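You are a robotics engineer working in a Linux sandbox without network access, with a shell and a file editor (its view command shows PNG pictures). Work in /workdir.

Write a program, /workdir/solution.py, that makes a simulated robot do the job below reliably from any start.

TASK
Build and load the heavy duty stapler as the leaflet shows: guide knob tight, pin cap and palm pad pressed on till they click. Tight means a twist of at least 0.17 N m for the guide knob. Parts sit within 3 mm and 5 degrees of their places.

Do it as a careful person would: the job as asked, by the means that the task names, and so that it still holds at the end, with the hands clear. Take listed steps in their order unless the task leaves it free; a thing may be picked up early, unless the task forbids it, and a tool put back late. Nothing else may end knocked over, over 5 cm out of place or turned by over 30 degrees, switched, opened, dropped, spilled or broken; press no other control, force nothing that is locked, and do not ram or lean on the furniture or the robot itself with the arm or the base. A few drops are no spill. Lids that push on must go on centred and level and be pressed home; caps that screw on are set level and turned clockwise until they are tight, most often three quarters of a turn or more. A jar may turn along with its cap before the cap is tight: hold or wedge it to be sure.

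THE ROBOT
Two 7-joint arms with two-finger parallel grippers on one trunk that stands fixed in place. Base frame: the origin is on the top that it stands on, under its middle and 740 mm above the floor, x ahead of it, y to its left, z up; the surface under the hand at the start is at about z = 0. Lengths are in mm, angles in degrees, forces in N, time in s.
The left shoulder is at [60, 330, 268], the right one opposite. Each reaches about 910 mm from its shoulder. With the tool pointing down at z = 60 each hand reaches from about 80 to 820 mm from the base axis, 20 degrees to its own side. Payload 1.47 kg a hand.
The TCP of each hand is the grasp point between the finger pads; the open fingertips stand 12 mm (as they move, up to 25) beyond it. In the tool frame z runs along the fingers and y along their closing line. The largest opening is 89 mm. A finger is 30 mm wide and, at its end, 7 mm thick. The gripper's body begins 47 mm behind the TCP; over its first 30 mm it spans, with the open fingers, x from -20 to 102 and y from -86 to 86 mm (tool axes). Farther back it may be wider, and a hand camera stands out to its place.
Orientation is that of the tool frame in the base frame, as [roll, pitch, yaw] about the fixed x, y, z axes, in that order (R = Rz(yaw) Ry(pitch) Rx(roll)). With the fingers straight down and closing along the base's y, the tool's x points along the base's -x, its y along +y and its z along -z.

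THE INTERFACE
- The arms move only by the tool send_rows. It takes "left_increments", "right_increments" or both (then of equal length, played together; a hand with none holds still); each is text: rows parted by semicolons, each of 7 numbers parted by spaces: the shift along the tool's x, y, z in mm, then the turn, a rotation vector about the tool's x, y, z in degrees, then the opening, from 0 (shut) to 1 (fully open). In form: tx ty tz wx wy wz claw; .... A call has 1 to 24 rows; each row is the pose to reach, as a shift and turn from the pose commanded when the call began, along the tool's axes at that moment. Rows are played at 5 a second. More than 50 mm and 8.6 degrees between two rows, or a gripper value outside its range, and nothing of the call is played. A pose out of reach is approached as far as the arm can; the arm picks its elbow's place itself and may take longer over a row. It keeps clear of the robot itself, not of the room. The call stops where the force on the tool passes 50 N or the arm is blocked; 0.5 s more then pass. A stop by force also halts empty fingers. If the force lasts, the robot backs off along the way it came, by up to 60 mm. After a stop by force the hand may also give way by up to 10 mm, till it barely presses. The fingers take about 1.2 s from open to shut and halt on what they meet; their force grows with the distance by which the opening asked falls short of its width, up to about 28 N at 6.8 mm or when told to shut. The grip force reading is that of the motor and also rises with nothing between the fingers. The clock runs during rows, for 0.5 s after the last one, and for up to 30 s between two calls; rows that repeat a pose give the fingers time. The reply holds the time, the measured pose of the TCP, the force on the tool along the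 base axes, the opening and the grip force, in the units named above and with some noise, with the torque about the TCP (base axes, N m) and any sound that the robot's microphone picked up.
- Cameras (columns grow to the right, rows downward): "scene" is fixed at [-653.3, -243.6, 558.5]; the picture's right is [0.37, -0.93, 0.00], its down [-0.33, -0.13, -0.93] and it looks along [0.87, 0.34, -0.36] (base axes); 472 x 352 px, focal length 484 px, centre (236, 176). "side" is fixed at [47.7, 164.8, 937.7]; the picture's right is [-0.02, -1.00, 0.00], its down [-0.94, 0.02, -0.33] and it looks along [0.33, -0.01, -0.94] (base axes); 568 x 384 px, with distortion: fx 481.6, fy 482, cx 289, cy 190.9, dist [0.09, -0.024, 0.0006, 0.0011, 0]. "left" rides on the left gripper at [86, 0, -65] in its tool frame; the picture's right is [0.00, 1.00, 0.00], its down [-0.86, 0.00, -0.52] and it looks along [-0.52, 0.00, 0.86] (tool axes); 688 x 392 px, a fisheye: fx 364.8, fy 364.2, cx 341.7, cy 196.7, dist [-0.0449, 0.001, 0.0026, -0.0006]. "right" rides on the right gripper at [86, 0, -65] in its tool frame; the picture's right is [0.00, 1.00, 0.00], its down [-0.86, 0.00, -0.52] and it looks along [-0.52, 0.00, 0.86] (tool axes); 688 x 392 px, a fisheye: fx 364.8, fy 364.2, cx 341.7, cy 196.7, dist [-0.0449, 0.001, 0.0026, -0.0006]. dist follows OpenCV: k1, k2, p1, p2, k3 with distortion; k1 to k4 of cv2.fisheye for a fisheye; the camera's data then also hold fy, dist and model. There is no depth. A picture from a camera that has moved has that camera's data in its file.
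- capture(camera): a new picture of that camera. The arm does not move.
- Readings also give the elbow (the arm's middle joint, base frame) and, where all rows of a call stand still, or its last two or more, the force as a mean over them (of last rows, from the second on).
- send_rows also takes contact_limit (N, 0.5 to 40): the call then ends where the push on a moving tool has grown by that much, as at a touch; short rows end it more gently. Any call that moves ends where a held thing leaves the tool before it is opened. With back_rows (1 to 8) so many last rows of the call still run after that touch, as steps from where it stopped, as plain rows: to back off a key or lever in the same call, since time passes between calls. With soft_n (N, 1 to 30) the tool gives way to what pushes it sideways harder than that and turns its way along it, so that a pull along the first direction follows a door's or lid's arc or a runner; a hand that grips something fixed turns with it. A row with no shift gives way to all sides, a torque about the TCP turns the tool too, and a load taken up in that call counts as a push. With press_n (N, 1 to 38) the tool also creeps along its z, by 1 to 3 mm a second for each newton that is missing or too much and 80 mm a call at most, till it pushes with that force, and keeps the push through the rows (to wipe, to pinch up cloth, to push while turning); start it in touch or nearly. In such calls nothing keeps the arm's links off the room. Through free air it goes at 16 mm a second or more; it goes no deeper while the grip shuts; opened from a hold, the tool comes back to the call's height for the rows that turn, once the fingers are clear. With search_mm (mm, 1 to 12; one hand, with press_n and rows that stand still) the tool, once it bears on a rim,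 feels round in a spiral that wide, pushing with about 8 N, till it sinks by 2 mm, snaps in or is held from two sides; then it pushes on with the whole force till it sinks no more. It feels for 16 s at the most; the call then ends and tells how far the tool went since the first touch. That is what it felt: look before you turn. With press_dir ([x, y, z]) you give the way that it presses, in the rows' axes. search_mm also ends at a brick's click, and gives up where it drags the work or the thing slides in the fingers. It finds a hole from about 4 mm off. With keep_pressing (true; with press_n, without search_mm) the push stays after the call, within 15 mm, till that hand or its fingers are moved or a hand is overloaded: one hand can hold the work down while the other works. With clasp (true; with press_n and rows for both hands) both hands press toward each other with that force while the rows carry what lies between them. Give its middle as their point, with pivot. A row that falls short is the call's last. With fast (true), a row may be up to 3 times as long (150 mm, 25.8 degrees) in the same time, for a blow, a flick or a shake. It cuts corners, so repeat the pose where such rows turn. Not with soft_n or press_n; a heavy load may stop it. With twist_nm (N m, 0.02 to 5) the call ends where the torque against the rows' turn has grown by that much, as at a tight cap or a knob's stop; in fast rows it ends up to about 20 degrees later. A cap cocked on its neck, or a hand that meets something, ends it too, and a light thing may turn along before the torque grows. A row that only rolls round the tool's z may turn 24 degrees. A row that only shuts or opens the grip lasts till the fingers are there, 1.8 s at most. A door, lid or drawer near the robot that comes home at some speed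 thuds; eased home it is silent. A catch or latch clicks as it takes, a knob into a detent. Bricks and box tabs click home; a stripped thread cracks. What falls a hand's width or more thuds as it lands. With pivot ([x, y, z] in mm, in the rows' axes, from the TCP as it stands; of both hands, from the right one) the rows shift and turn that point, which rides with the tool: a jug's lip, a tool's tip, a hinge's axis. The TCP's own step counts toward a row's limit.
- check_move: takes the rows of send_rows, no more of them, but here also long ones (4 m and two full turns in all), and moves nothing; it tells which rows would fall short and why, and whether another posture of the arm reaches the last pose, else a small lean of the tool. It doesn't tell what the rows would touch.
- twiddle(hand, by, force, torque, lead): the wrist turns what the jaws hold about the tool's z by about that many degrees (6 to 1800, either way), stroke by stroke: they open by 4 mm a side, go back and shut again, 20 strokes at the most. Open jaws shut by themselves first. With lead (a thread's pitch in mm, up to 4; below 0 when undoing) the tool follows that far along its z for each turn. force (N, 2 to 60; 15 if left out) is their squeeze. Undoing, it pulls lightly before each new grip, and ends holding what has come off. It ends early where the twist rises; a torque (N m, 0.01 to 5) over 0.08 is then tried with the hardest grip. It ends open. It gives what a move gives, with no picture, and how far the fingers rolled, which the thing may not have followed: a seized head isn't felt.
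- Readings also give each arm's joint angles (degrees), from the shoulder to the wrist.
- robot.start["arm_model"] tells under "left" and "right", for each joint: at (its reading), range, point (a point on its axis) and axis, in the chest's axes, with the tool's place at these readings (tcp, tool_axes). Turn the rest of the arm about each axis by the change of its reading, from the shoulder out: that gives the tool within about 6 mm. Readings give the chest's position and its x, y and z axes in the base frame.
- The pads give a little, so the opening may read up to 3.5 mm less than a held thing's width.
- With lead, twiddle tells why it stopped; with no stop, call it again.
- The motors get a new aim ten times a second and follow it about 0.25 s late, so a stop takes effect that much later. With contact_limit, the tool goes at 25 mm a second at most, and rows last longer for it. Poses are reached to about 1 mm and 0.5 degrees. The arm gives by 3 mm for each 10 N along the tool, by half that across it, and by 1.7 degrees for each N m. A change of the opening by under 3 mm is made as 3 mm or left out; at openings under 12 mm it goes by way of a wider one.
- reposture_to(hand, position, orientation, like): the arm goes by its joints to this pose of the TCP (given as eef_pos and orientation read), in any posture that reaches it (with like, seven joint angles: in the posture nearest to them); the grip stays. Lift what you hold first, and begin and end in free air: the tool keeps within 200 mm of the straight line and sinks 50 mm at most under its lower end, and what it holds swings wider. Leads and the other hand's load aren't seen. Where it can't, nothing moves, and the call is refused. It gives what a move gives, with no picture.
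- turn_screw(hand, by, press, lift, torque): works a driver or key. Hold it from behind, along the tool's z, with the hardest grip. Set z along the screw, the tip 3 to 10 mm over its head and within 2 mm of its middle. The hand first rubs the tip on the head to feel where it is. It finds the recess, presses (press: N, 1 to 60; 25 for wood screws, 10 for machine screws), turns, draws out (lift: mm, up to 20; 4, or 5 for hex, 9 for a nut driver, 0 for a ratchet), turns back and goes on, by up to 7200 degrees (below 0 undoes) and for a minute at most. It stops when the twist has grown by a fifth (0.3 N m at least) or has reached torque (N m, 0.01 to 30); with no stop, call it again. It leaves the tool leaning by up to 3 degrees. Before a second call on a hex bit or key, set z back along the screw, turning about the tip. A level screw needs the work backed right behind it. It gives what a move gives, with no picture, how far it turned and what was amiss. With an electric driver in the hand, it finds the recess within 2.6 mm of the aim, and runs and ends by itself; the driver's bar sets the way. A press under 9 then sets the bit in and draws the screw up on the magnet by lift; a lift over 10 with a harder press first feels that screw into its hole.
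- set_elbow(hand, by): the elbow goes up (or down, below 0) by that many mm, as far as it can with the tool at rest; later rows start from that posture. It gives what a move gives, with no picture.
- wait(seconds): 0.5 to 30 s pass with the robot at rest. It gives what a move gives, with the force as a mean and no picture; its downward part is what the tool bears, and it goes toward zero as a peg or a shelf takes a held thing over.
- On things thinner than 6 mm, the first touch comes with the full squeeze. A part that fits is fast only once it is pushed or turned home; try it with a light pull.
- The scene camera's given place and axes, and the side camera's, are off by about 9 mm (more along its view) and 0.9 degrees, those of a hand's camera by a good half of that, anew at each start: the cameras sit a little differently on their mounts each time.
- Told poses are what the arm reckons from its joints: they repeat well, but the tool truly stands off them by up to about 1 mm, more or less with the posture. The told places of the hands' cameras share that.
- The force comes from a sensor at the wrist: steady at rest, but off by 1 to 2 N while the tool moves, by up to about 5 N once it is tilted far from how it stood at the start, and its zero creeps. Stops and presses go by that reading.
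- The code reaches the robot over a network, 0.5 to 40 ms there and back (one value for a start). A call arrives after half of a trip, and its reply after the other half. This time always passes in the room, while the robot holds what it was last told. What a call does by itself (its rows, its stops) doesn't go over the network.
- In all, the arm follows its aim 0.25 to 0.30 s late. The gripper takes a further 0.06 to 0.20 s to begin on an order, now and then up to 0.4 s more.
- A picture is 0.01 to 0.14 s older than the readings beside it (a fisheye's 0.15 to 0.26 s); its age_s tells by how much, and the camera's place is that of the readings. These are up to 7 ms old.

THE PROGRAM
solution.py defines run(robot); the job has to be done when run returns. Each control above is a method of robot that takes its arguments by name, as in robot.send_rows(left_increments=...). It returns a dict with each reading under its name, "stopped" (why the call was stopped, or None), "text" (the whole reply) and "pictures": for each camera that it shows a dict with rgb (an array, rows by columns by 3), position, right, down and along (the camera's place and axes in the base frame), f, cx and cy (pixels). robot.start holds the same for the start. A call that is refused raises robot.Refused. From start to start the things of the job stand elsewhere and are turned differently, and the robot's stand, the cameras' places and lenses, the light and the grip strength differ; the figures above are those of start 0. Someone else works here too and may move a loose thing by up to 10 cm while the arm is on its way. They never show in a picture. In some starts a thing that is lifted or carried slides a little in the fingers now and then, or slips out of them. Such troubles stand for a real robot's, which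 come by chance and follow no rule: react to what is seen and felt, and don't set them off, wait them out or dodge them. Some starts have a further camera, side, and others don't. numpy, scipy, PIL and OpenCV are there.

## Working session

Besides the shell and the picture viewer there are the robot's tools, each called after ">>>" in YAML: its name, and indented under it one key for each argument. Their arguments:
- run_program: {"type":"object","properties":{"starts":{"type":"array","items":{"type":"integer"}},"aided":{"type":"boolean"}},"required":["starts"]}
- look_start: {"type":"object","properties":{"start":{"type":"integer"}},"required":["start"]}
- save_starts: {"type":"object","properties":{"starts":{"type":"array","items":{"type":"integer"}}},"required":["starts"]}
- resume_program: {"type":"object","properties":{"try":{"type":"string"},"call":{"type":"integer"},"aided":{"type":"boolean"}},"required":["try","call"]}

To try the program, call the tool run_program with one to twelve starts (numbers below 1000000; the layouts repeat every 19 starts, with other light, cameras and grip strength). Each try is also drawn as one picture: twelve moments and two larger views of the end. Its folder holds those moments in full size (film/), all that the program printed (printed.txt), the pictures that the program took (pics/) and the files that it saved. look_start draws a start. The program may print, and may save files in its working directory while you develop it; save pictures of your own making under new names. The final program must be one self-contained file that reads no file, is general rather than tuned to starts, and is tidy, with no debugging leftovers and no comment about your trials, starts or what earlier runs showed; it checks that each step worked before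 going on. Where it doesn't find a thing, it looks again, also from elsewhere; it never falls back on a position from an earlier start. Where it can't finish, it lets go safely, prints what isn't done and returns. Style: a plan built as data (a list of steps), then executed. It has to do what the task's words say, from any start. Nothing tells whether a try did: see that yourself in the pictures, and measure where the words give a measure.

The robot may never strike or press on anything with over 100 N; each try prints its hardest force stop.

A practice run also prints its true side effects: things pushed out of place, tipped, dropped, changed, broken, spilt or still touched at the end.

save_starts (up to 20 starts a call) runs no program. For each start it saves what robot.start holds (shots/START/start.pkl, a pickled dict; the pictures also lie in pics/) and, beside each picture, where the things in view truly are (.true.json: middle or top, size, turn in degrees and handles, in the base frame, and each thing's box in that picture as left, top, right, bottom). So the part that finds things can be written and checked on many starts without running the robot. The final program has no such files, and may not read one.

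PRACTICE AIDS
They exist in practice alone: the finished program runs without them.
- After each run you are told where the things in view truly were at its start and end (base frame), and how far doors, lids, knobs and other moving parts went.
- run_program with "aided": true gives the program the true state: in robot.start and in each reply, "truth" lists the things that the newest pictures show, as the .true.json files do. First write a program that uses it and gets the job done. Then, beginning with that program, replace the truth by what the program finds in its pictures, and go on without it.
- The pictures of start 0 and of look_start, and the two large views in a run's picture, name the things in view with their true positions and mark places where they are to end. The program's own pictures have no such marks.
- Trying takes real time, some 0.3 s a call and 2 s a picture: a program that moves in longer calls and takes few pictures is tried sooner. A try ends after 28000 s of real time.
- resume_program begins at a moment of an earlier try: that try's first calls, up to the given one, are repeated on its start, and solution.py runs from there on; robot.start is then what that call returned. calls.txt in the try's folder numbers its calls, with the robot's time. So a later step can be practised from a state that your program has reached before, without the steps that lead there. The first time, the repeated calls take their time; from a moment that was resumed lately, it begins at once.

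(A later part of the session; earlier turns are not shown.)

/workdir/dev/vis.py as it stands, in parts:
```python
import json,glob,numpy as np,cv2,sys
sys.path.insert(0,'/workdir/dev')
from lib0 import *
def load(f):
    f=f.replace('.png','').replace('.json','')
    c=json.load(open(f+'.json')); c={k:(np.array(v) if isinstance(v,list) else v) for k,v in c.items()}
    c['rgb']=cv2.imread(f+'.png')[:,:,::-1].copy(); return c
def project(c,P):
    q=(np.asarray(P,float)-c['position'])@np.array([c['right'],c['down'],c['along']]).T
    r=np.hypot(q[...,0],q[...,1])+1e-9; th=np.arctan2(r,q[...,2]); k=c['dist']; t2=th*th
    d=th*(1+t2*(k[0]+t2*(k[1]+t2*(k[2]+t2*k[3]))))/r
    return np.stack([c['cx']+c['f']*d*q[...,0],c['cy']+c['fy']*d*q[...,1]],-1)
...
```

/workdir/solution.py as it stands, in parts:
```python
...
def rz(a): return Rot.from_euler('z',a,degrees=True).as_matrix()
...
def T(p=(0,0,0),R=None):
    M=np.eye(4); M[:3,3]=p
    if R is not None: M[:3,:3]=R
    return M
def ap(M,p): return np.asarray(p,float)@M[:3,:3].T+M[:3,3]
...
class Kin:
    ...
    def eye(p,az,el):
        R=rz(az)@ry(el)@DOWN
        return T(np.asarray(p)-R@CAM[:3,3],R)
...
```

>>> run_program:
  starts: [1,2,7,8,10,12]
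  aided: true

```text
start 1: the program ran to its end; ended at 112 s after 113 calls; force stops 0; side effects: none; picture: runs/007_start1/film.png
truly, at the start (base frame, mm): stapler base middle [331.0, 127.0, 42.0], turned -138.0 degrees; anvil middle [511.0, 464.0, 5.0], turned -98.0 degrees; paper guide middle [590.0, 289.0, 20.0], turned -10.0 degrees; return spring middle [537.0, 239.0, 26.0], turned -167.0 degrees; staple magazine middle [243.0, 51.0, 30.0], turned -135.0 degrees; copper staple strip middle [562.0, 368.0, 6.0], turned -147.0 degrees; copper staple strip middle [480.0, 391.0, 18.0], turned -65.0 degrees; sprung pusher middle [457.0, 176.0, 18.0], turned 165.0 degrees; stapler lever middle [196.0, 9.0, 48.0], turned -135.0 degrees; hinge pin middle [383.0, 333.0, 24.0], turned -45.0 degrees; guide knob middle [495.0, 341.0, 20.0], turned 111.0 degrees; pin cap middle [448.0, 239.0, 16.0], turned -108.0 degrees; palm pad middle [386.0, 263.0, 16.0], turned -135.0 degrees; stapler leaflet middle [505.0, -81.0, 133.0], turned -139.0 degrees; small parts board middle [460.0, 297.0, 13.0], turned -135.0 degrees; long parts board middle [223.0, 32.0, 13.0], turned -135.0 degrees
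truly, at the end (base frame, mm): stapler base middle [331.0, 127.0, 42.0], turned -138.0 degrees; anvil middle [511.0, 464.0, 5.0], turned -98.0 degrees; paper guide middle [590.0, 289.0, 20.0], turned -10.0 degrees; return spring middle [537.0, 239.0, 26.0], turned -167.0 degrees; staple magazine middle [243.0, 51.0, 30.0], turned -135.0 degrees; copper staple strip middle [562.0, 368.0, 6.0], turned -147.0 degrees; copper staple strip middle [480.0, 391.0, 18.0], turned -65.0 degrees; sprung pusher middle [457.0, 176.0, 18.0], turned 165.0 degrees; stapler lever middle [196.0, 9.0, 48.0], turned -135.0 degrees; hinge pin middle [383.0, 333.0, 24.0], turned -45.0 degrees; guide knob middle [495.0, 341.0, 20.0], turned 111.0 degrees; pin cap middle [448.0, 239.0, 16.0], turned -108.0 degrees; palm pad middle [386.0, 263.0, 16.0], turned -135.0 degrees; small parts board middle [460.0, 297.0, 13.0], turned -135.0 degrees; stapler leaflet middle [505.0, -81.0, 133.0], turned -139.0 degrees; long parts board middle [223.0, 32.0, 13.0], turned -135.0 degrees

start 2: the program ran to its end; ended at 112 s after 113 calls; force stops 0; side effects: none; picture: runs/007_start2/film.png
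truly, at the start (base frame, mm): stapler base middle [337.0, 124.0, 42.0], turned -130.0 degrees; anvil middle [424.0, 430.0, 12.0], turned 124.0 degrees; paper guide middle [626.0, 290.0, 14.0], turned 74.0 degrees; return spring middle [505.0, 181.0, 26.0], turned -168.0 degrees; staple magazine middle [243.0, 51.0, 30.0], turned -135.0 degrees; copper staple strip middle [556.0, 343.0, 18.0], turned -43.0 degrees; copper staple strip middle [482.0, 320.0, 18.0], turned -135.0 degrees; sprung pusher middle [445.0, 283.0, 19.0], turned -135.0 degrees; stapler lever middle [196.0, 9.0, 48.0], turned -135.0 degrees; hinge pin middle [383.0, 333.0, 24.0], turned -45.0 degrees; guide knob middle [437.0, 153.0, 11.0], turned 172.0 degrees; pin cap middle [418.0, 207.0, 16.0], turned 142.0 degrees; palm pad middle [386.0, 263.0, 16.0], turned -135.0 degrees; stapler leaflet middle [536.0, -58.0, 133.0], turned -135.0 degrees; long parts board middle [223.0, 32.0, 13.0], turned -135.0 degrees; small parts board middle [460.0, 297.0, 13.0], turned -135.0 degrees
truly, at the end (base frame, mm): stapler base middle [337.0, 124.0, 42.0], turned -130.0 degrees; anvil middle [424.0, 430.0, 12.0], turned 124.0 degrees; paper guide middle [626.0, 290.0, 14.0], turned 74.0 degrees; return spring middle [505.0, 181.0, 26.0], turned -168.0 degrees; staple magazine middle [243.0, 51.0, 30.0], turned -135.0 degrees; copper staple strip middle [556.0, 343.0, 18.0], turned -43.0 degrees; copper staple strip middle [482.0, 320.0, 18.0], turned -135.0 degrees; sprung pusher middle [445.0, 283.0, 19.0], turned -135.0 degrees; stapler lever middle [196.0, 9.0, 48.0], turned -135.0 degrees; hinge pin middle [383.0, 333.0, 24.0], turned -45.0 degrees; guide knob middle [437.0, 153.0, 11.0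], turned 172.0 degrees; pin cap middle [418.0, 207.0, 16.0], turned 142.0 degrees; palm pad middle [386.0, 263.0, 16.0], turned -135.0 degrees; small parts board middle [460.0, 297.0, 13.0], turned -135.0 degrees; stapler leaflet middle [536.0, -58.0, 133.0], turned -135.0 degrees; long parts board middle [223.0, 32.0, 13.0], turned -135.0 degrees

start 7: the program ran to its end; ended at 111 s after 113 calls; force stops 0; side effects: none; picture: runs/007_start7/film.png
truly, at the start (base frame, mm): stapler base middle [339.0, 119.0, 42.0], turned -137.0 degrees; anvil middle [464.0, 462.0, 10.0], turned -167.0 degrees; paper guide middle [537.0, 253.0, 23.0], turned 147.0 degrees; return spring middle [355.0, 229.0, 18.0], turned 127.0 degrees; staple magazine middle [243.0, 51.0, 30.0], turned -135.0 degrees; copper staple strip middle [600.0, 293.0, 18.0], turned -169.0 degrees; copper staple strip middle [463.0, 339.0, 18.0], turned -60.0 degrees; sprung pusher middle [545.0, 371.0, 16.0], turned -19.0 degrees; stapler lever middle [196.0, 9.0, 48.0], turned -135.0 degrees; hinge pin middle [383.0, 333.0, 24.0], turned -45.0 degrees; guide knob middle [417.0, 178.0, 12.0], turned -140.0 degrees; pin cap middle [485.0, 228.0, 16.0], turned -20.0 degrees; palm pad middle [414.0, 293.0, 16.0], turned 81.0 degrees; stapler leaflet middle [551.0, -35.0, 133.0], turned -133.0 degrees; long parts board middle [223.0, 32.0, 13.0], turned -135.0 degrees; small parts board middle [460.0, 297.0, 13.0], turned -135.0 degrees
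truly, at the end (base frame, mm): stapler base middle [339.0, 119.0, 42.0], turned -137.0 degrees; anvil middle [473.0, 540.0, 5.0], turned -178.0 degrees; paper guide middle [537.0, 253.0, 23.0], turned 147.0 degrees; return spring middle [355.0, 229.0, 18.0], turned 127.0 degrees; staple magazine middle [243.0, 51.0, 30.0], turned -135.0 degrees; copper staple strip middle [600.0, 293.0, 18.0], turned -169.0 degrees; copper staple strip middle [463.0, 339.0, 18.0], turned -60.0 degrees; sprung pusher middle [545.0, 371.0, 16.0], turned -19.0 degrees; stapler lever middle [196.0, 9.0, 48.0], turned -135.0 degrees; hinge pin middle [383.0, 333.0, 24.0], turned -45.0 degrees; guide knob middle [417.0, 178.0, 12.0], turned -140.0 degrees; pin cap middle [485.0, 228.0, 16.0], turned -20.0 degrees; palm pad middle [414.0, 293.0, 16.0], turned 81.0 degrees; small parts board middle [460.0, 297.0, 13.0], turned -135.0 degrees; stapler leaflet middle [551.0, -35.0, 133.0], turned -133.0 degrees; long parts board middle [223.0, 32.0, 13.0], turned -135.0 degrees

start 8: the program ran to its end; ended at 105 s after 113 calls; force stops 0; side effects: none; picture: runs/007_start8/film.png
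truly, at the start (base frame, mm): stapler base middle [359.0, 142.0, 42.0], turned -138.0 degrees; anvil middle [377.0, 496.0, 5.0], turned 100.0 degrees; paper guide middle [548.0, 284.0, 23.0], turned 32.0 degrees; return spring middle [587.0, 212.0, 9.0], turned -136.0 degrees; staple magazine middle [243.0, 51.0, 30.0], turned -135.0 degrees; copper staple strip middle [451.0, 372.0, 18.0], turned -177.0 degrees; copper staple strip middle [482.0, 320.0, 18.0], turned -135.0 degrees; sprung pusher middle [445.0, 283.0, 19.0], turned -135.0 degrees; stapler lever middle [196.0, 9.0, 48.0], turned -135.0 degrees; hinge pin middle [383.0, 333.0, 24.0], turned -45.0 degrees; guide knob middle [496.0, 154.0, 11.0], turned 34.0 degrees; pin cap middle [424.0, 222.0, 16.0], turned -135.0 degrees; palm pad middle [529.0, 390.0, 13.0], turned 134.0 degrees; stapler leaflet middle [537.0, -61.0, 133.0], turned -133.0 degrees; small parts board middle [460.0, 297.0, 13.0], turned -135.0 degrees; long parts board middle [223.0, 32.0, 13.0], turned -135.0 degrees
truly, at the end (base frame, mm): stapler base middle [359.0, 142.0, 42.0], turned -138.0 degrees; anvil middle [377.0, 496.0, 5.0], turned 100.0 degrees; paper guide middle [548.0, 284.0, 23.0], turned 32.0 degrees; return spring middle [587.0, 212.0, 9.0], turned -136.0 degrees; staple magazine middle [243.0, 51.0, 30.0], turned -135.0 degrees; copper staple strip middle [451.0, 372.0, 18.0], turned -177.0 degrees; copper staple strip middle [482.0, 320.0, 18.0], turned -135.0 degrees; sprung pusher middle [445.0, 283.0, 19.0], turned -135.0 degrees; stapler lever middle [196.0, 9.0, 48.0], turned -135.0 degrees; hinge pin middle [383.0, 333.0, 24.0], turned -45.0 degrees; guide knob middle [496.0, 154.0, 11.0],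 turned 34.0 degrees; pin cap middle [424.0, 222.0, 16.0], turned -135.0 degrees; palm pad middle [529.0, 390.0, 13.0], turned 134.0 degrees; small parts board middle [460.0, 297.0, 13.0], turned -135.0 degrees; stapler leaflet middle [537.0, -61.0, 133.0], turned -133.0 degrees; long parts board middle [223.0, 32.0, 13.0], turned -135.0 degrees

start 10: the program ran to its end; ended at 109 s after 113 calls; force stops 0; side effects: none; picture: runs/007_start10/film.png
truly, at the start (base frame, mm): stapler base middle [337.0, 129.0, 42.0], turned -138.0 degrees; anvil middle [490.0, 473.0, 5.0], turned -68.0 degrees; paper guide middle [557.0, 270.0, 23.0], turned -135.0 degrees; return spring middle [504.0, 217.0, 26.0], turned -135.0 degrees; staple magazine middle [243.0, 51.0, 30.0], turned -135.0 degrees; copper staple strip middle [540.0, 340.0, 18.0], turned 129.0 degrees; copper staple strip middle [467.0, 368.0, 18.0], turned 101.0 degrees; sprung pusher middle [445.0, 283.0, 19.0], turned -135.0 degrees; stapler lever middle [196.0, 9.0, 48.0], turned -135.0 degrees; hinge pin middle [383.0, 333.0, 24.0], turned -45.0 degrees; guide knob middle [399.0, 146.0, 12.0], turned -53.0 degrees; pin cap middle [497.0, 295.0, 16.0], turned 71.0 degrees; palm pad middle [386.0, 263.0, 16.0], turned -135.0 degrees; stapler leaflet middle [504.0, -80.0, 133.0], turned -136.0 degrees; long parts board middle [223.0, 32.0, 13.0], turned -135.0 degrees; small parts board middle [460.0, 297.0, 13.0], turned -135.0 degrees
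truly, at the end (base frame, mm): stapler base middle [337.0, 129.0, 42.0], turned -138.0 degrees; anvil middle [490.0, 473.0, 5.0], turned -68.0 degrees; paper guide middle [557.0, 270.0, 23.0], turned -135.0 degrees; return spring middle [504.0, 217.0, 26.0], turned -135.0 degrees; staple magazine middle [243.0, 51.0, 30.0], turned -135.0 degrees; copper staple strip middle [540.0, 340.0, 18.0], turned 129.0 degrees; copper staple strip middle [467.0, 368.0, 18.0], turned 101.0 degrees; sprung pusher middle [445.0, 283.0, 19.0], turned -135.0 degrees; stapler lever middle [196.0, 9.0, 48.0], turned -135.0 degrees; hinge pin middle [383.0, 333.0, 24.0], turned -45.0 degrees; guide knob middle [399.0, 146.0, 12.0], turned -53.0 degrees; pin cap middle [497.0, 295.0, 16.0], turned 71.0 degrees; palm pad middle [386.0, 263.0, 16.0], turned -135.0 degrees; small parts board middle [460.0, 297.0, 13.0], turned -135.0 degrees; stapler leaflet middle [504.0, -80.0, 133.0], turned -136.0 degrees; long parts board middle [223.0, 32.0, 13.0], turned -135.0 degrees

start 12: the program ran to its end; ended at 110 s after 113 calls; force stops 0; side effects: none; picture: runs/007_start12/film.png
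truly, at the start (base frame, mm): stapler base middle [307.0, 98.0, 42.0], turned -140.0 degrees; anvil middle [467.0, 452.0, 5.0], turned -161.0 degrees; paper guide middle [542.0, 266.0, 21.0], turned -164.0 degrees; return spring middle [469.0, 182.0, 26.0], turned -135.0 degrees; staple magazine middle [208.0, 16.0, 30.0], turned -135.0 degrees; copper staple strip middle [462.0, 124.0, 10.0], turned -48.0 degrees; copper staple strip middle [448.0, 348.0, 18.0], turned 117.0 degrees; sprung pusher middle [410.0, 247.0, 19.0], turned -135.0 degrees; stapler lever middle [161.0, -27.0, 48.0], turned -135.0 degrees; hinge pin middle [348.0, 298.0, 24.0], turned -45.0 degrees; guide knob middle [431.0, 144.0, 20.0], turned -135.0 degrees; pin cap middle [389.0, 187.0, 16.0], turned -135.0 degrees; palm pad middle [327.0, 200.0, 13.0], turned 135.0 degrees; stapler leaflet middle [490.0, -107.0, 133.0], turned -137.0 degrees; small parts board middle [424.0, 262.0, 13.0], turned -135.0 degrees; long parts board middle [187.0, -4.0, 13.0], turned -135.0 degrees
truly, at the end (base frame, mm): stapler base middle [307.0, 98.0, 42.0], turned -140.0 degrees; anvil middle [467.0, 452.0, 5.0], turned -161.0 degrees; paper guide middle [542.0, 266.0, 21.0], turned -164.0 degrees; return spring middle [469.0, 182.0, 26.0], turned -135.0 degrees; staple magazine middle [208.0, 16.0, 30.0], turned -135.0 degrees; copper staple strip middle [462.0, 124.0, 10.0], turned -48.0 degrees; copper staple strip middle [448.0, 348.0, 18.0], turned 117.0 degrees; sprung pusher middle [410.0, 247.0, 19.0], turned -135.0 degrees; stapler lever middle [161.0, -27.0, 48.0], turned -135.0 degrees; hinge pin middle [348.0, 298.0, 24.0], turned -45.0 degrees; guide knob middle [431.0, 144.0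, 20.0], turned -135.0 degrees; pin cap middle [389.0, 187.0, 16.0], turned -135.0 degrees; palm pad middle [327.0, 200.0, 13.0], turned 135.0 degrees; small parts board middle [424.0, 262.0, 13.0], turned -135.0 degrees; stapler leaflet middle [490.0, -107.0, 133.0], turned -137.0 degrees; long parts board middle [187.0, -4.0, 13.0], turned -135.0 degrees
```

```bash
cd /workdir && mkdir -p src
cat > dev/build.sh <<'E'
#!/bin/bash
# usage: build.sh [dev file appended]
cd /workdir; cat src/*.py > sol.py; cat sol.py "$@" > solution.py; python3 -c "import ast;ast.parse(open('solution.py').read())"
E
chmod +x dev/build.sh
cat > src/10_math.py <<'E'
"""Build and load the heavy duty stapler as its leaflet shows.

The left hand does the work; the right hand backs the hinge pin while its cap is pressed on.
Things are found by fitting simple solid models to pictures of the left hand's camera.
PLAN, at the end of this file, lists the steps.  Units: mm, degrees, N, N m.
"""
import itertools
from dataclasses import dataclass
from functools import lru_cache

import cv2
import numpy as np
from scipy.spatial import ConvexHull
from scipy.spatial.transform import Rotation

inv, norm = np.linalg.inv, np.linalg.norm
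X, Y, Z = np.eye(3)


# ---------------------------------------------------------------- poses (4 x 4 matrices)

def unit(v):
    v = np.asarray(v, float)
    return v / (norm(v, axis=-1, keepdims=True) + 1e-12)


def dot(a, b):
    return np.einsum("...i,...i->...", a, b)


def pose(place=(0, 0, 0), axes=np.eye(3)):
    m = np.eye(4)
    m[:3, :3], m[:3, 3] = axes, place
    return m


def shift(x=0.0, y=0.0, z=0.0):
    return pose((x, y, z))


def turn(rotation_vector):
    return pose(axes=Rotation.from_rotvec(rotation_vector, degrees=True).as_matrix())


def turn_of(m):
    return Rotation.from_matrix(m[:3, :3]).as_rotvec(degrees=True)


def apply(m, points):
    return np.asarray(points, float) @ m[:3, :3].T + m[:3, 3]


def angle(a, b):
    return np.degrees(np.arccos(np.clip(dot(unit(a), unit(b)), -1, 1)))


def swing(a, b):
    """The shortest turn that takes direction a to direction b."""
    axis = np.cross(unit(a), unit(b))
    if norm(axis) < 1e-6:
        axis = np.cross(a, np.eye(3)[np.argmin(np.abs(a))])
    return turn(unit(axis) * angle(a, b))


def nudged(m, step):
    """m shifted by step[:3] and turned about its own origin by step[3:], along the outer axes."""
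    return pose(m[:3, 3] + step[:3], turn(step[3:])[:3, :3] @ m[:3, :3])


def step_between(a, b):
    """The step that nudges a to b."""
    return np.r_[b[:3, 3] - a[:3, 3], turn_of(b @ inv(a))]


def apart(a, b):
    step = step_between(a, b)
    return norm(step[:3]), norm(step[3:])


def heading(v):
    return np.degrees(np.arctan2(v[1], v[0]))


def grid(*axes):
    return np.stack(np.meshgrid(*axes, indexing="ij"), -1).reshape(-1, len(axes)).astype(float)


E
cat > src/20_shapes.py <<'E'
# ---------------------------------------------------------------- solid models

class Solid:
    """The convex hull of some points.  Without a paint it only takes up room and hides things."""

    def __init__(self, points, paint=None, fillet=0.0, edged=True):
        self.hull = ConvexHull(points)
        self.corners = self.hull.points[self.hull.vertices]
        self.planes = np.unique(self.hull.equations.round(5), axis=0)
        self.low, self.high = self.corners.min(0), self.corners.max(0)
        self.paint, self.fillet, self.edged = paint, fillet, edged and paint is not None

    def distance(self, points):
        return (points @ self.planes[:, :3].T + self.planes[:, 3]).max(-1)

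    def hides(self, points, eye, skin):
        start = points @ self.planes[:, :3].T + self.planes[:, 3] - skin
        end = self.planes[:, :3] @ eye + self.planes[:, 3] - skin
        cut = start / (start - end + 1e-12)
        enter = np.where(start > 0, np.where(end > 0, 2, cut), 0).max(1)
        leave = np.where((end > 0) & (start <= 0), cut, 1).min(1)
        return enter < leave

    def edge_samples(self, spacing):
        """Rows of: point, tangent, the two faces' normals, length, fillet."""
        points, normals = self.hull.points, self.hull.equations[:, :3]
        for i, (triangle, neighbours) in enumerate(zip(self.hull.simplices, self.hull.neighbors)):
            for k, j in enumerate(neighbours):
                if j > i and normals[i] @ normals[j] < 0.9999:
                    a, b = points[np.delete(triangle, k)]
                    count = max(1, round(norm(b - a) / spacing))
                    for share in (np.arange(count) + 0.5) / count:
                        yield np.r_[a + share * (b - a), unit(b - a), normals[i], normals[j],
                                    norm(b - a) / count, self.fillet]

    def face_samples(self, spacing):
        """Rows of: point, normal; one for each square of the spacing."""
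        a, b, c = self.hull.points[self.hull.simplices].transpose(1, 0, 2)
        area = np.cumsum(norm(np.cross(b - a, c - a), axis=1) / 2)
        k = np.arange(max(1, round(area[-1] / spacing ** 2))) + 0.5
        face = np.searchsorted(area, k / len(k) * area[-1])
        uv = np.outer(k, (0.7548777, 0.5698403)) % 1
        uv = np.where(uv.sum(1, keepdims=True) > 1, 1 - uv, uv)
        points = a[face] + uv[:, :1] * (b - a)[face] + uv[:, 1:] * (c - a)[face]
        return np.c_[points, self.hull.equations[face, :3]]


def box(x, y, z, *look, **more):
    """Each side is a (from, to) pair or a half width."""
    return Solid(grid(*[s if np.ndim(s) else (-s, s) for s in (x, y, z)]), *look, **more)


def lathe(profile, *look, at=(0, 0), sides=24, **more):
    """A body of revolution about z, from (radius, z) pairs."""
    turns = np.arange(sides) * 2 * np.pi / sides
    return Solid([(at[0] + r * np.cos(t), at[1] + r * np.sin(t), z)
                  for r, z in profile for t in turns], *look, **more)


def prism(x, outline, *look, **more):
    """An outline of (y, z) pairs drawn out along x."""
    return Solid([(side, y, z) for side in x for y, z in outline], *look, **more)


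def bore(centre, normal, radius):
    """Edge samples round the mouth of a hole."""
    turns = np.arange(12) * np.pi / 6
    spokes = apply(swing(Z, normal), np.c_[np.cos(turns), np.sin(turns), 0 * turns])
    return [np.r_[np.add(centre, radius * s), np.cross(normal, s), normal, normal, radius * np.pi / 6, 0]
            for s in spokes]


class Shape:
    """A thing made of solids, with sample points on its edges and faces."""

    def __init__(self, solids, bores=(), spacing=2.0):
        self.solids, self.spacing = solids, spacing
        self.corners = np.vstack([s.corners for s in solids])
        self.low, self.high = self.corners.min(0), self.corners.max(0)
        self.radius = norm(self.corners, axis=1).max()
        edges, faces, paints = [np.reshape(bores, (-1, 14))], [], []
        for solid in solids:
            others = [s for s in solids if s is not solid]
            if solid.edged:
                rows = np.array(list(solid.edge_samples(spacing)))
                aside = 0.3 * unit(rows[:, 6:9] - rows[:, 9:12]) - 0.02 * (rows[:, 6:9] + rows[:, 9:12])
                edges.append(rows[(self.distance(rows[:, :3] + aside, others) > 0)
                                  & (self.distance(rows[:, :3] - aside, others) > 0)])
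            rows = solid.face_samples(spacing * 1.25)
            faces.append(rows[self.distance(rows[:, :3] + 0.1 * rows[:, 3:], others) > 0])
            paints += [solid.paint] * len(faces[-1])
        self.edges, self.faces, self.paints = np.vstack(edges), np.vstack(faces), np.array(paints)
        self.skin = np.vstack([self.corners, self.faces[:, :3]])

    def distance(self, points, solids=None, far=40.0):
        """Signed distance of each point from the shape, never too large, and `far` at the most."""
        result = np.full(len(points), far)
        for solid in self.solids if solids is None else solids:
            near = np.all((points > solid.low - far) & (points < solid.high + far), axis=1)
            if near.any():
                result[near] = np.minimum(result[near], solid.distance(points[near]))
        return result

    def hides(self, points, eye, skin=-0.08):
        return np.any([s.hides(points, eye, skin) for s in self.solids], axis=0)

    def outline(self, eye):
        """The edge samples seen from the eye: points, tangents, lengths, and which lie on a contour."""
        point, one, two = self.edges[:, :3], self.edges[:, 6:9], self.edges[:, 9:12]
        sight = unit(eye - point)
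        a, b, bend = dot(sight, one), dot(sight, two), dot(one, two)
        contour = (a > 0) != (b > 0)
        seen = np.flatnonzero(contour | ((np.minimum(a, b) > 0.04) & ((bend < 0.75) | (bend > 0.99995))))
        seen = seen[~self.hides(point[seen], eye)]
        rows, contour = self.edges[seen], contour[seen]
        middle = one[seen] + two[seen]
        across = unit(np.cross(sight[seen], rows[:, 3:6]))
        bulge = np.where(contour[:, None], across * np.sign(dot(across, middle))[:, None], unit(middle))
        points = rows[:, :3] + rows[:, 13:] * (bulge - middle / (1 + bend[seen, None]))
        return points, rows[:, 3:6], rows[:, 12], contour


SIDES = (-1, 1)
HINGE = np.array([0.0, 118.0, 68.0])

BASE = Shape(
    [Solid([(x * (26 + 10 * np.cos(t)), y * (130 + 10 * np.sin(t)), z) for x in SIDES for y in SIDES
            for t in np.linspace(0, np.pi / 2, 6) for z in (0, 18)], "slate", 1.0),
     box(17.2, (96, 140), (18, 54), "slate"),
     box(17.2, (136, 140), (54, 68), "slate", edged=False),
     lathe([(2.8, 18), (2.8, 32), (1.9, 33)], "steel", at=(0, -78), sides=12),
     lathe([(5.75, 18), (5.75, 32), (4.5, 33.5)], "slate", at=(0, -50), sides=16)]
    + [solid for s in SIDES for solid in (
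        lathe([(2.5, 18), (2.5, 24), (1.3, 25.5)], "steel", at=(11 * s, -124), sides=12),
        box((17.2 * s, 21.2 * s), (96, 140), (18, 78), "slate"),
        Solid([(x * s, y, z) for x, z in ((17.2, 78), (21.2, 78), (20.2, 84), (22.7, 84))
               for y in (96, 140)], "slate"),
        prism((17.2 * s, 21.2 * s), [(51, 18), (96, 18), (96, 56)], "slate"))],
    [bore(HINGE + 21.2 * s * X, s * X, 4.3) for s in SIDES], spacing=3.0)

ANVIL = Shape([box(18, 13, 5, "steel", 0.5)], [bore((11 * x, 0, 5 * z), z * Z, 3.4) for x in SIDES for z in SIDES])

GUIDE = Shape([box(40, 14, (-6, 0), "yellow", 0.4), box(40, (-14, -10), (0, 12), "yellow", 0.4)]
              + [box((36.6 * s, 40 * s), 14, (-12, -6), "yellow", 0.4) for s in SIDES],
              [bore((0, 0, 0), Z, 3.7), bore((0, 0, -6), -Z, 3.7)])

KNOB = Shape([lathe([(12.3, 2), (12.3, 10.5), (9, 12)], "black"), lathe([(6.5, -12), (6.5, 2)], "black")])

SPRING = Shape([lathe([(8.3, -18), (8.3, 18)], "steel", 1.0)])

MAGAZINE = Shape(
    [box(11, (-135, -122), (-14, 14), "steel", 0.5), box(10, (-122, 135), (-12, -9), "steel"),
     box(7.3, (45, 48), (-9, 1), "steel"), lathe([(3, -16), (4, -12)], at=(0, -50), sides=8)]
    + [solid for s in SIDES for solid in (box((7.3 * s, 10 * s), (-122, 100), (-9, 1), "steel"),
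                                          box((7.3 * s, 10 * s), (100, 135), (-9, 12), "steel"))],
    [bore((10 * s, 118, 2), s * X, 4.3) for s in SIDES], spacing=2.5)

STRIP = Shape([box(6.5, 22.5, (9, 10), "copper")] + [box((5.5 * s, 6.5 * s), 22.5, (-10, 9), "copper") for s in SIDES])

PUSHER = Shape([box(6.4, (-36, -12), 10.5, "orange", 0.7), box(6.4, (32, 36), (-10.5, 3.5), "steel", 0.5),
                Solid([(4.5 * np.cos(t), y, 4.5 * np.sin(t) - 3.5) for y in (-12, 32)
                       for t in np.arange(8) * np.pi / 4], "steel", edged=False)])

LEVER = Shape(
    [prism((-16.5, 16.5), outline, "blue", 1.5) for outline in (
        [(-138, 12), (-138, 24.5), (-100, 24.5), (-100, 11)],
        [(-100, 11), (-100, 24.5), (-18, 16), (-18, 2)],
        [(-18, 2), (-18, 16), (138, -1), (138, -7), (103, -7)])]
    + [lathe([(4, 24.5), (4, 30), (2.3, 32)], "steel", at=(0, -117), sides=12), box(6, (-124, -118), (-4, 12))]
    + [solid for s in SIDES for solid in (box((8 * s, 16 * s), (-33, -21), (-22, 4), "blue", 0.5),
                                          box((12.5 * s, 16.5 * s), (103, 138), (-31, -7), "blue", 0.5))],
    [bore((16.5 * s, 121, -21), s * X, 4.3) for s in SIDES], spacing=3.0)

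PIN = Shape([lathe([(9, 21.5), (9, 34.5), (8, 35.5)], "steel"),
             lathe([(1.7, -35.5), (3, -32), (3, 21.5)], "steel", sides=16)])

CAP = Shape([lathe([(10, -8), (10, 6.5), (8.5, 8)], "black")], [bore((0, 0, -8), -Z, 3.6)])

PAD = Shape([lathe([(19, -8), (19, 4), (13, 6.8), (4, 8)], "red", sides=32)], [bore((0, 0, -8), -Z, 4.5)])

LEAFLET = Shape([prism((-210, 210), [(-96, 0), (60, 265), (96, 265), (96, 0)], "paper", edged=False)], spacing=15.0)

SMALL_BOARD = Shape(
    [box(105, 115, (0, 8), "board"), lathe([(4.5, 8), (4.5, 16)], at=(25, 88), sides=8)]
    + [box((x - 4, x + 4), (70, 106), (8, 17)) for x in (-72, -28)]
    + [solid for x in (11, 46) for solid in (box((x - 3, x + 3), (-95, -65), (8, 20)),
                                             box((x - 3, x + 3), (-90, -70), (20, 25)))], spacing=6.0)

LONG_BOARD = Shape(
    [box(65, 140, (0, 8), "board")] + [box((-46, -8), (y - 5, y + 5), (8, 18)) for y in (-96, 99)]
    + [box((13, 57), (-38, -22), (8, 26)), box((13, 57), (108, 128), (8, 17))], spacing=6.0)


def reach_of(opening):
    """How far the fingertips stand beyond the TCP: the fingers swing on 55 mm links."""
    return np.sqrt(55.0 ** 2 - (opening / 2 - 9.0) ** 2) - 30.0


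@lru_cache(maxsize=None)
def fingers(opening):
    tip, half = reach_of(opening), opening / 2
    plate = [(x * a, tip - back) for x in SIDES for a, back in ((15, 38), (15, 3), (14.1, 0.9), (12, 0))]
    return Shape([solid for s in SIDES for solid in (
        Solid([(x, s * (half + y), z) for x, z in plate for y in (0, 7)], "black"),
        box(8, (s * (half + 7), s * (half + 15)), (tip - 40, tip - 9)),
        box(16, (s * (half + 2), s * (half + 18)), (tip - 58, tip - 38)))], spacing=2.4)


E
cat > dev/colour.py <<'E'
import sys; sys.path.insert(0,'/workdir'); sys.path.insert(0,'/workdir/dev')
from vis import *
def patch(c,P):
    p=project(c,P)
    if not(20<p[0]<668 and 5<p[1]<255): return None
    u,v=p.round().astype(int); return c['rgb'][v-2:v+3,u-2:u+3].reshape(-1,3).mean(0)
def lc(r): return np.array([np.log(r[0]/r[1]),np.log(r[1]/r[2]),np.log(r.mean())])
for s in (1,2,7,8,10,12):
    L=pickle.load(open(f'runs/007_start{s}/log.pkl','rb'))
    tr={t['name']:t for l in L[:8] for t in l['truth']}
    print('start',s)
    for n,P in [('table',[300,380,0]),('table',[600,440,0]),('board',ap(T(tr['small parts board']['centre'],rz(-135)),[-30,-100,-5])),('base',ap(T(tr['stapler base']['centre'],rz(tr['stapler base']['yaw'])),[-15,-25,-24]))]:
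        v=np.array([lc(r) for r in(patch(l['pic'],P) for l in L) if r is not None]); print('  ',n,len(v),np.median(v,0).round(2),(1.48*np.median(abs(v-np.median(v,0)),0)).round(3))
E
python3 dev/colour.py
```

```text
start 1
   table 5 [0.19 0.34 4.83] [0.007 0.029 0.031]
   table 8 [0.19 0.35 4.8 ] [0.013 0.032 0.121]
   board 8 [0.14 0.33 4.94] [0.005 0.015 0.118]
   base 5 [-0.09 -0.07  4.65] [0.009 0.004 0.305]
start 2
   table 8 [0.21 0.39 4.64] [0.015 0.026 0.084]
   table 3 [0.21 0.4  4.64] [0.008 0.011 0.054]
   board 12 [0.14 0.36 4.76] [0.007 0.019 0.104]
   base 5 [-0.09 -0.02  4.56] [0.009 0.017 0.051]
start 7
   table 6 [0.27 0.42 4.84] [0.014 0.026 0.098]
   table 6 [0.28 0.45 4.74] [0.004 0.012 0.089]
   board 6 [0.22 0.37 4.87] [0.016 0.035 0.229]
   base 8 [0.01 0.   4.59] [0.014 0.01  0.129]
start 8
   table 8 [0.18 0.32 4.68] [0.01  0.024 0.123]
   table 4 [0.18 0.33 4.67] [0.002 0.017 0.056]
   board 13 [0.12 0.31 4.76] [0.011 0.021 0.289]
   base 5 [-0.11 -0.09  4.48] [0.018 0.022 0.083]
start 10
   table 6 [0.2  0.32 4.65] [0.013 0.027 0.038]
   table 6 [0.21 0.35 4.55] [0.011 0.007 0.079]
   board 14 [0.14 0.3  4.79] [0.006 0.025 0.063]
   base 6 [-0.09 -0.07  4.32] [0.021 0.019 0.212]
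start 12
   table 7 [0.25 0.38 4.61] [0.009 0.019 0.07 ]
   table 4 [0.25 0.39 4.5 ] [0.008 0.025 0.104]
   board 8 [0.17 0.32 4.69] [0.006 0.021 0.134]
   base 5 [-0.04 -0.04  4.42] [0.023 0.016 0.114]
```

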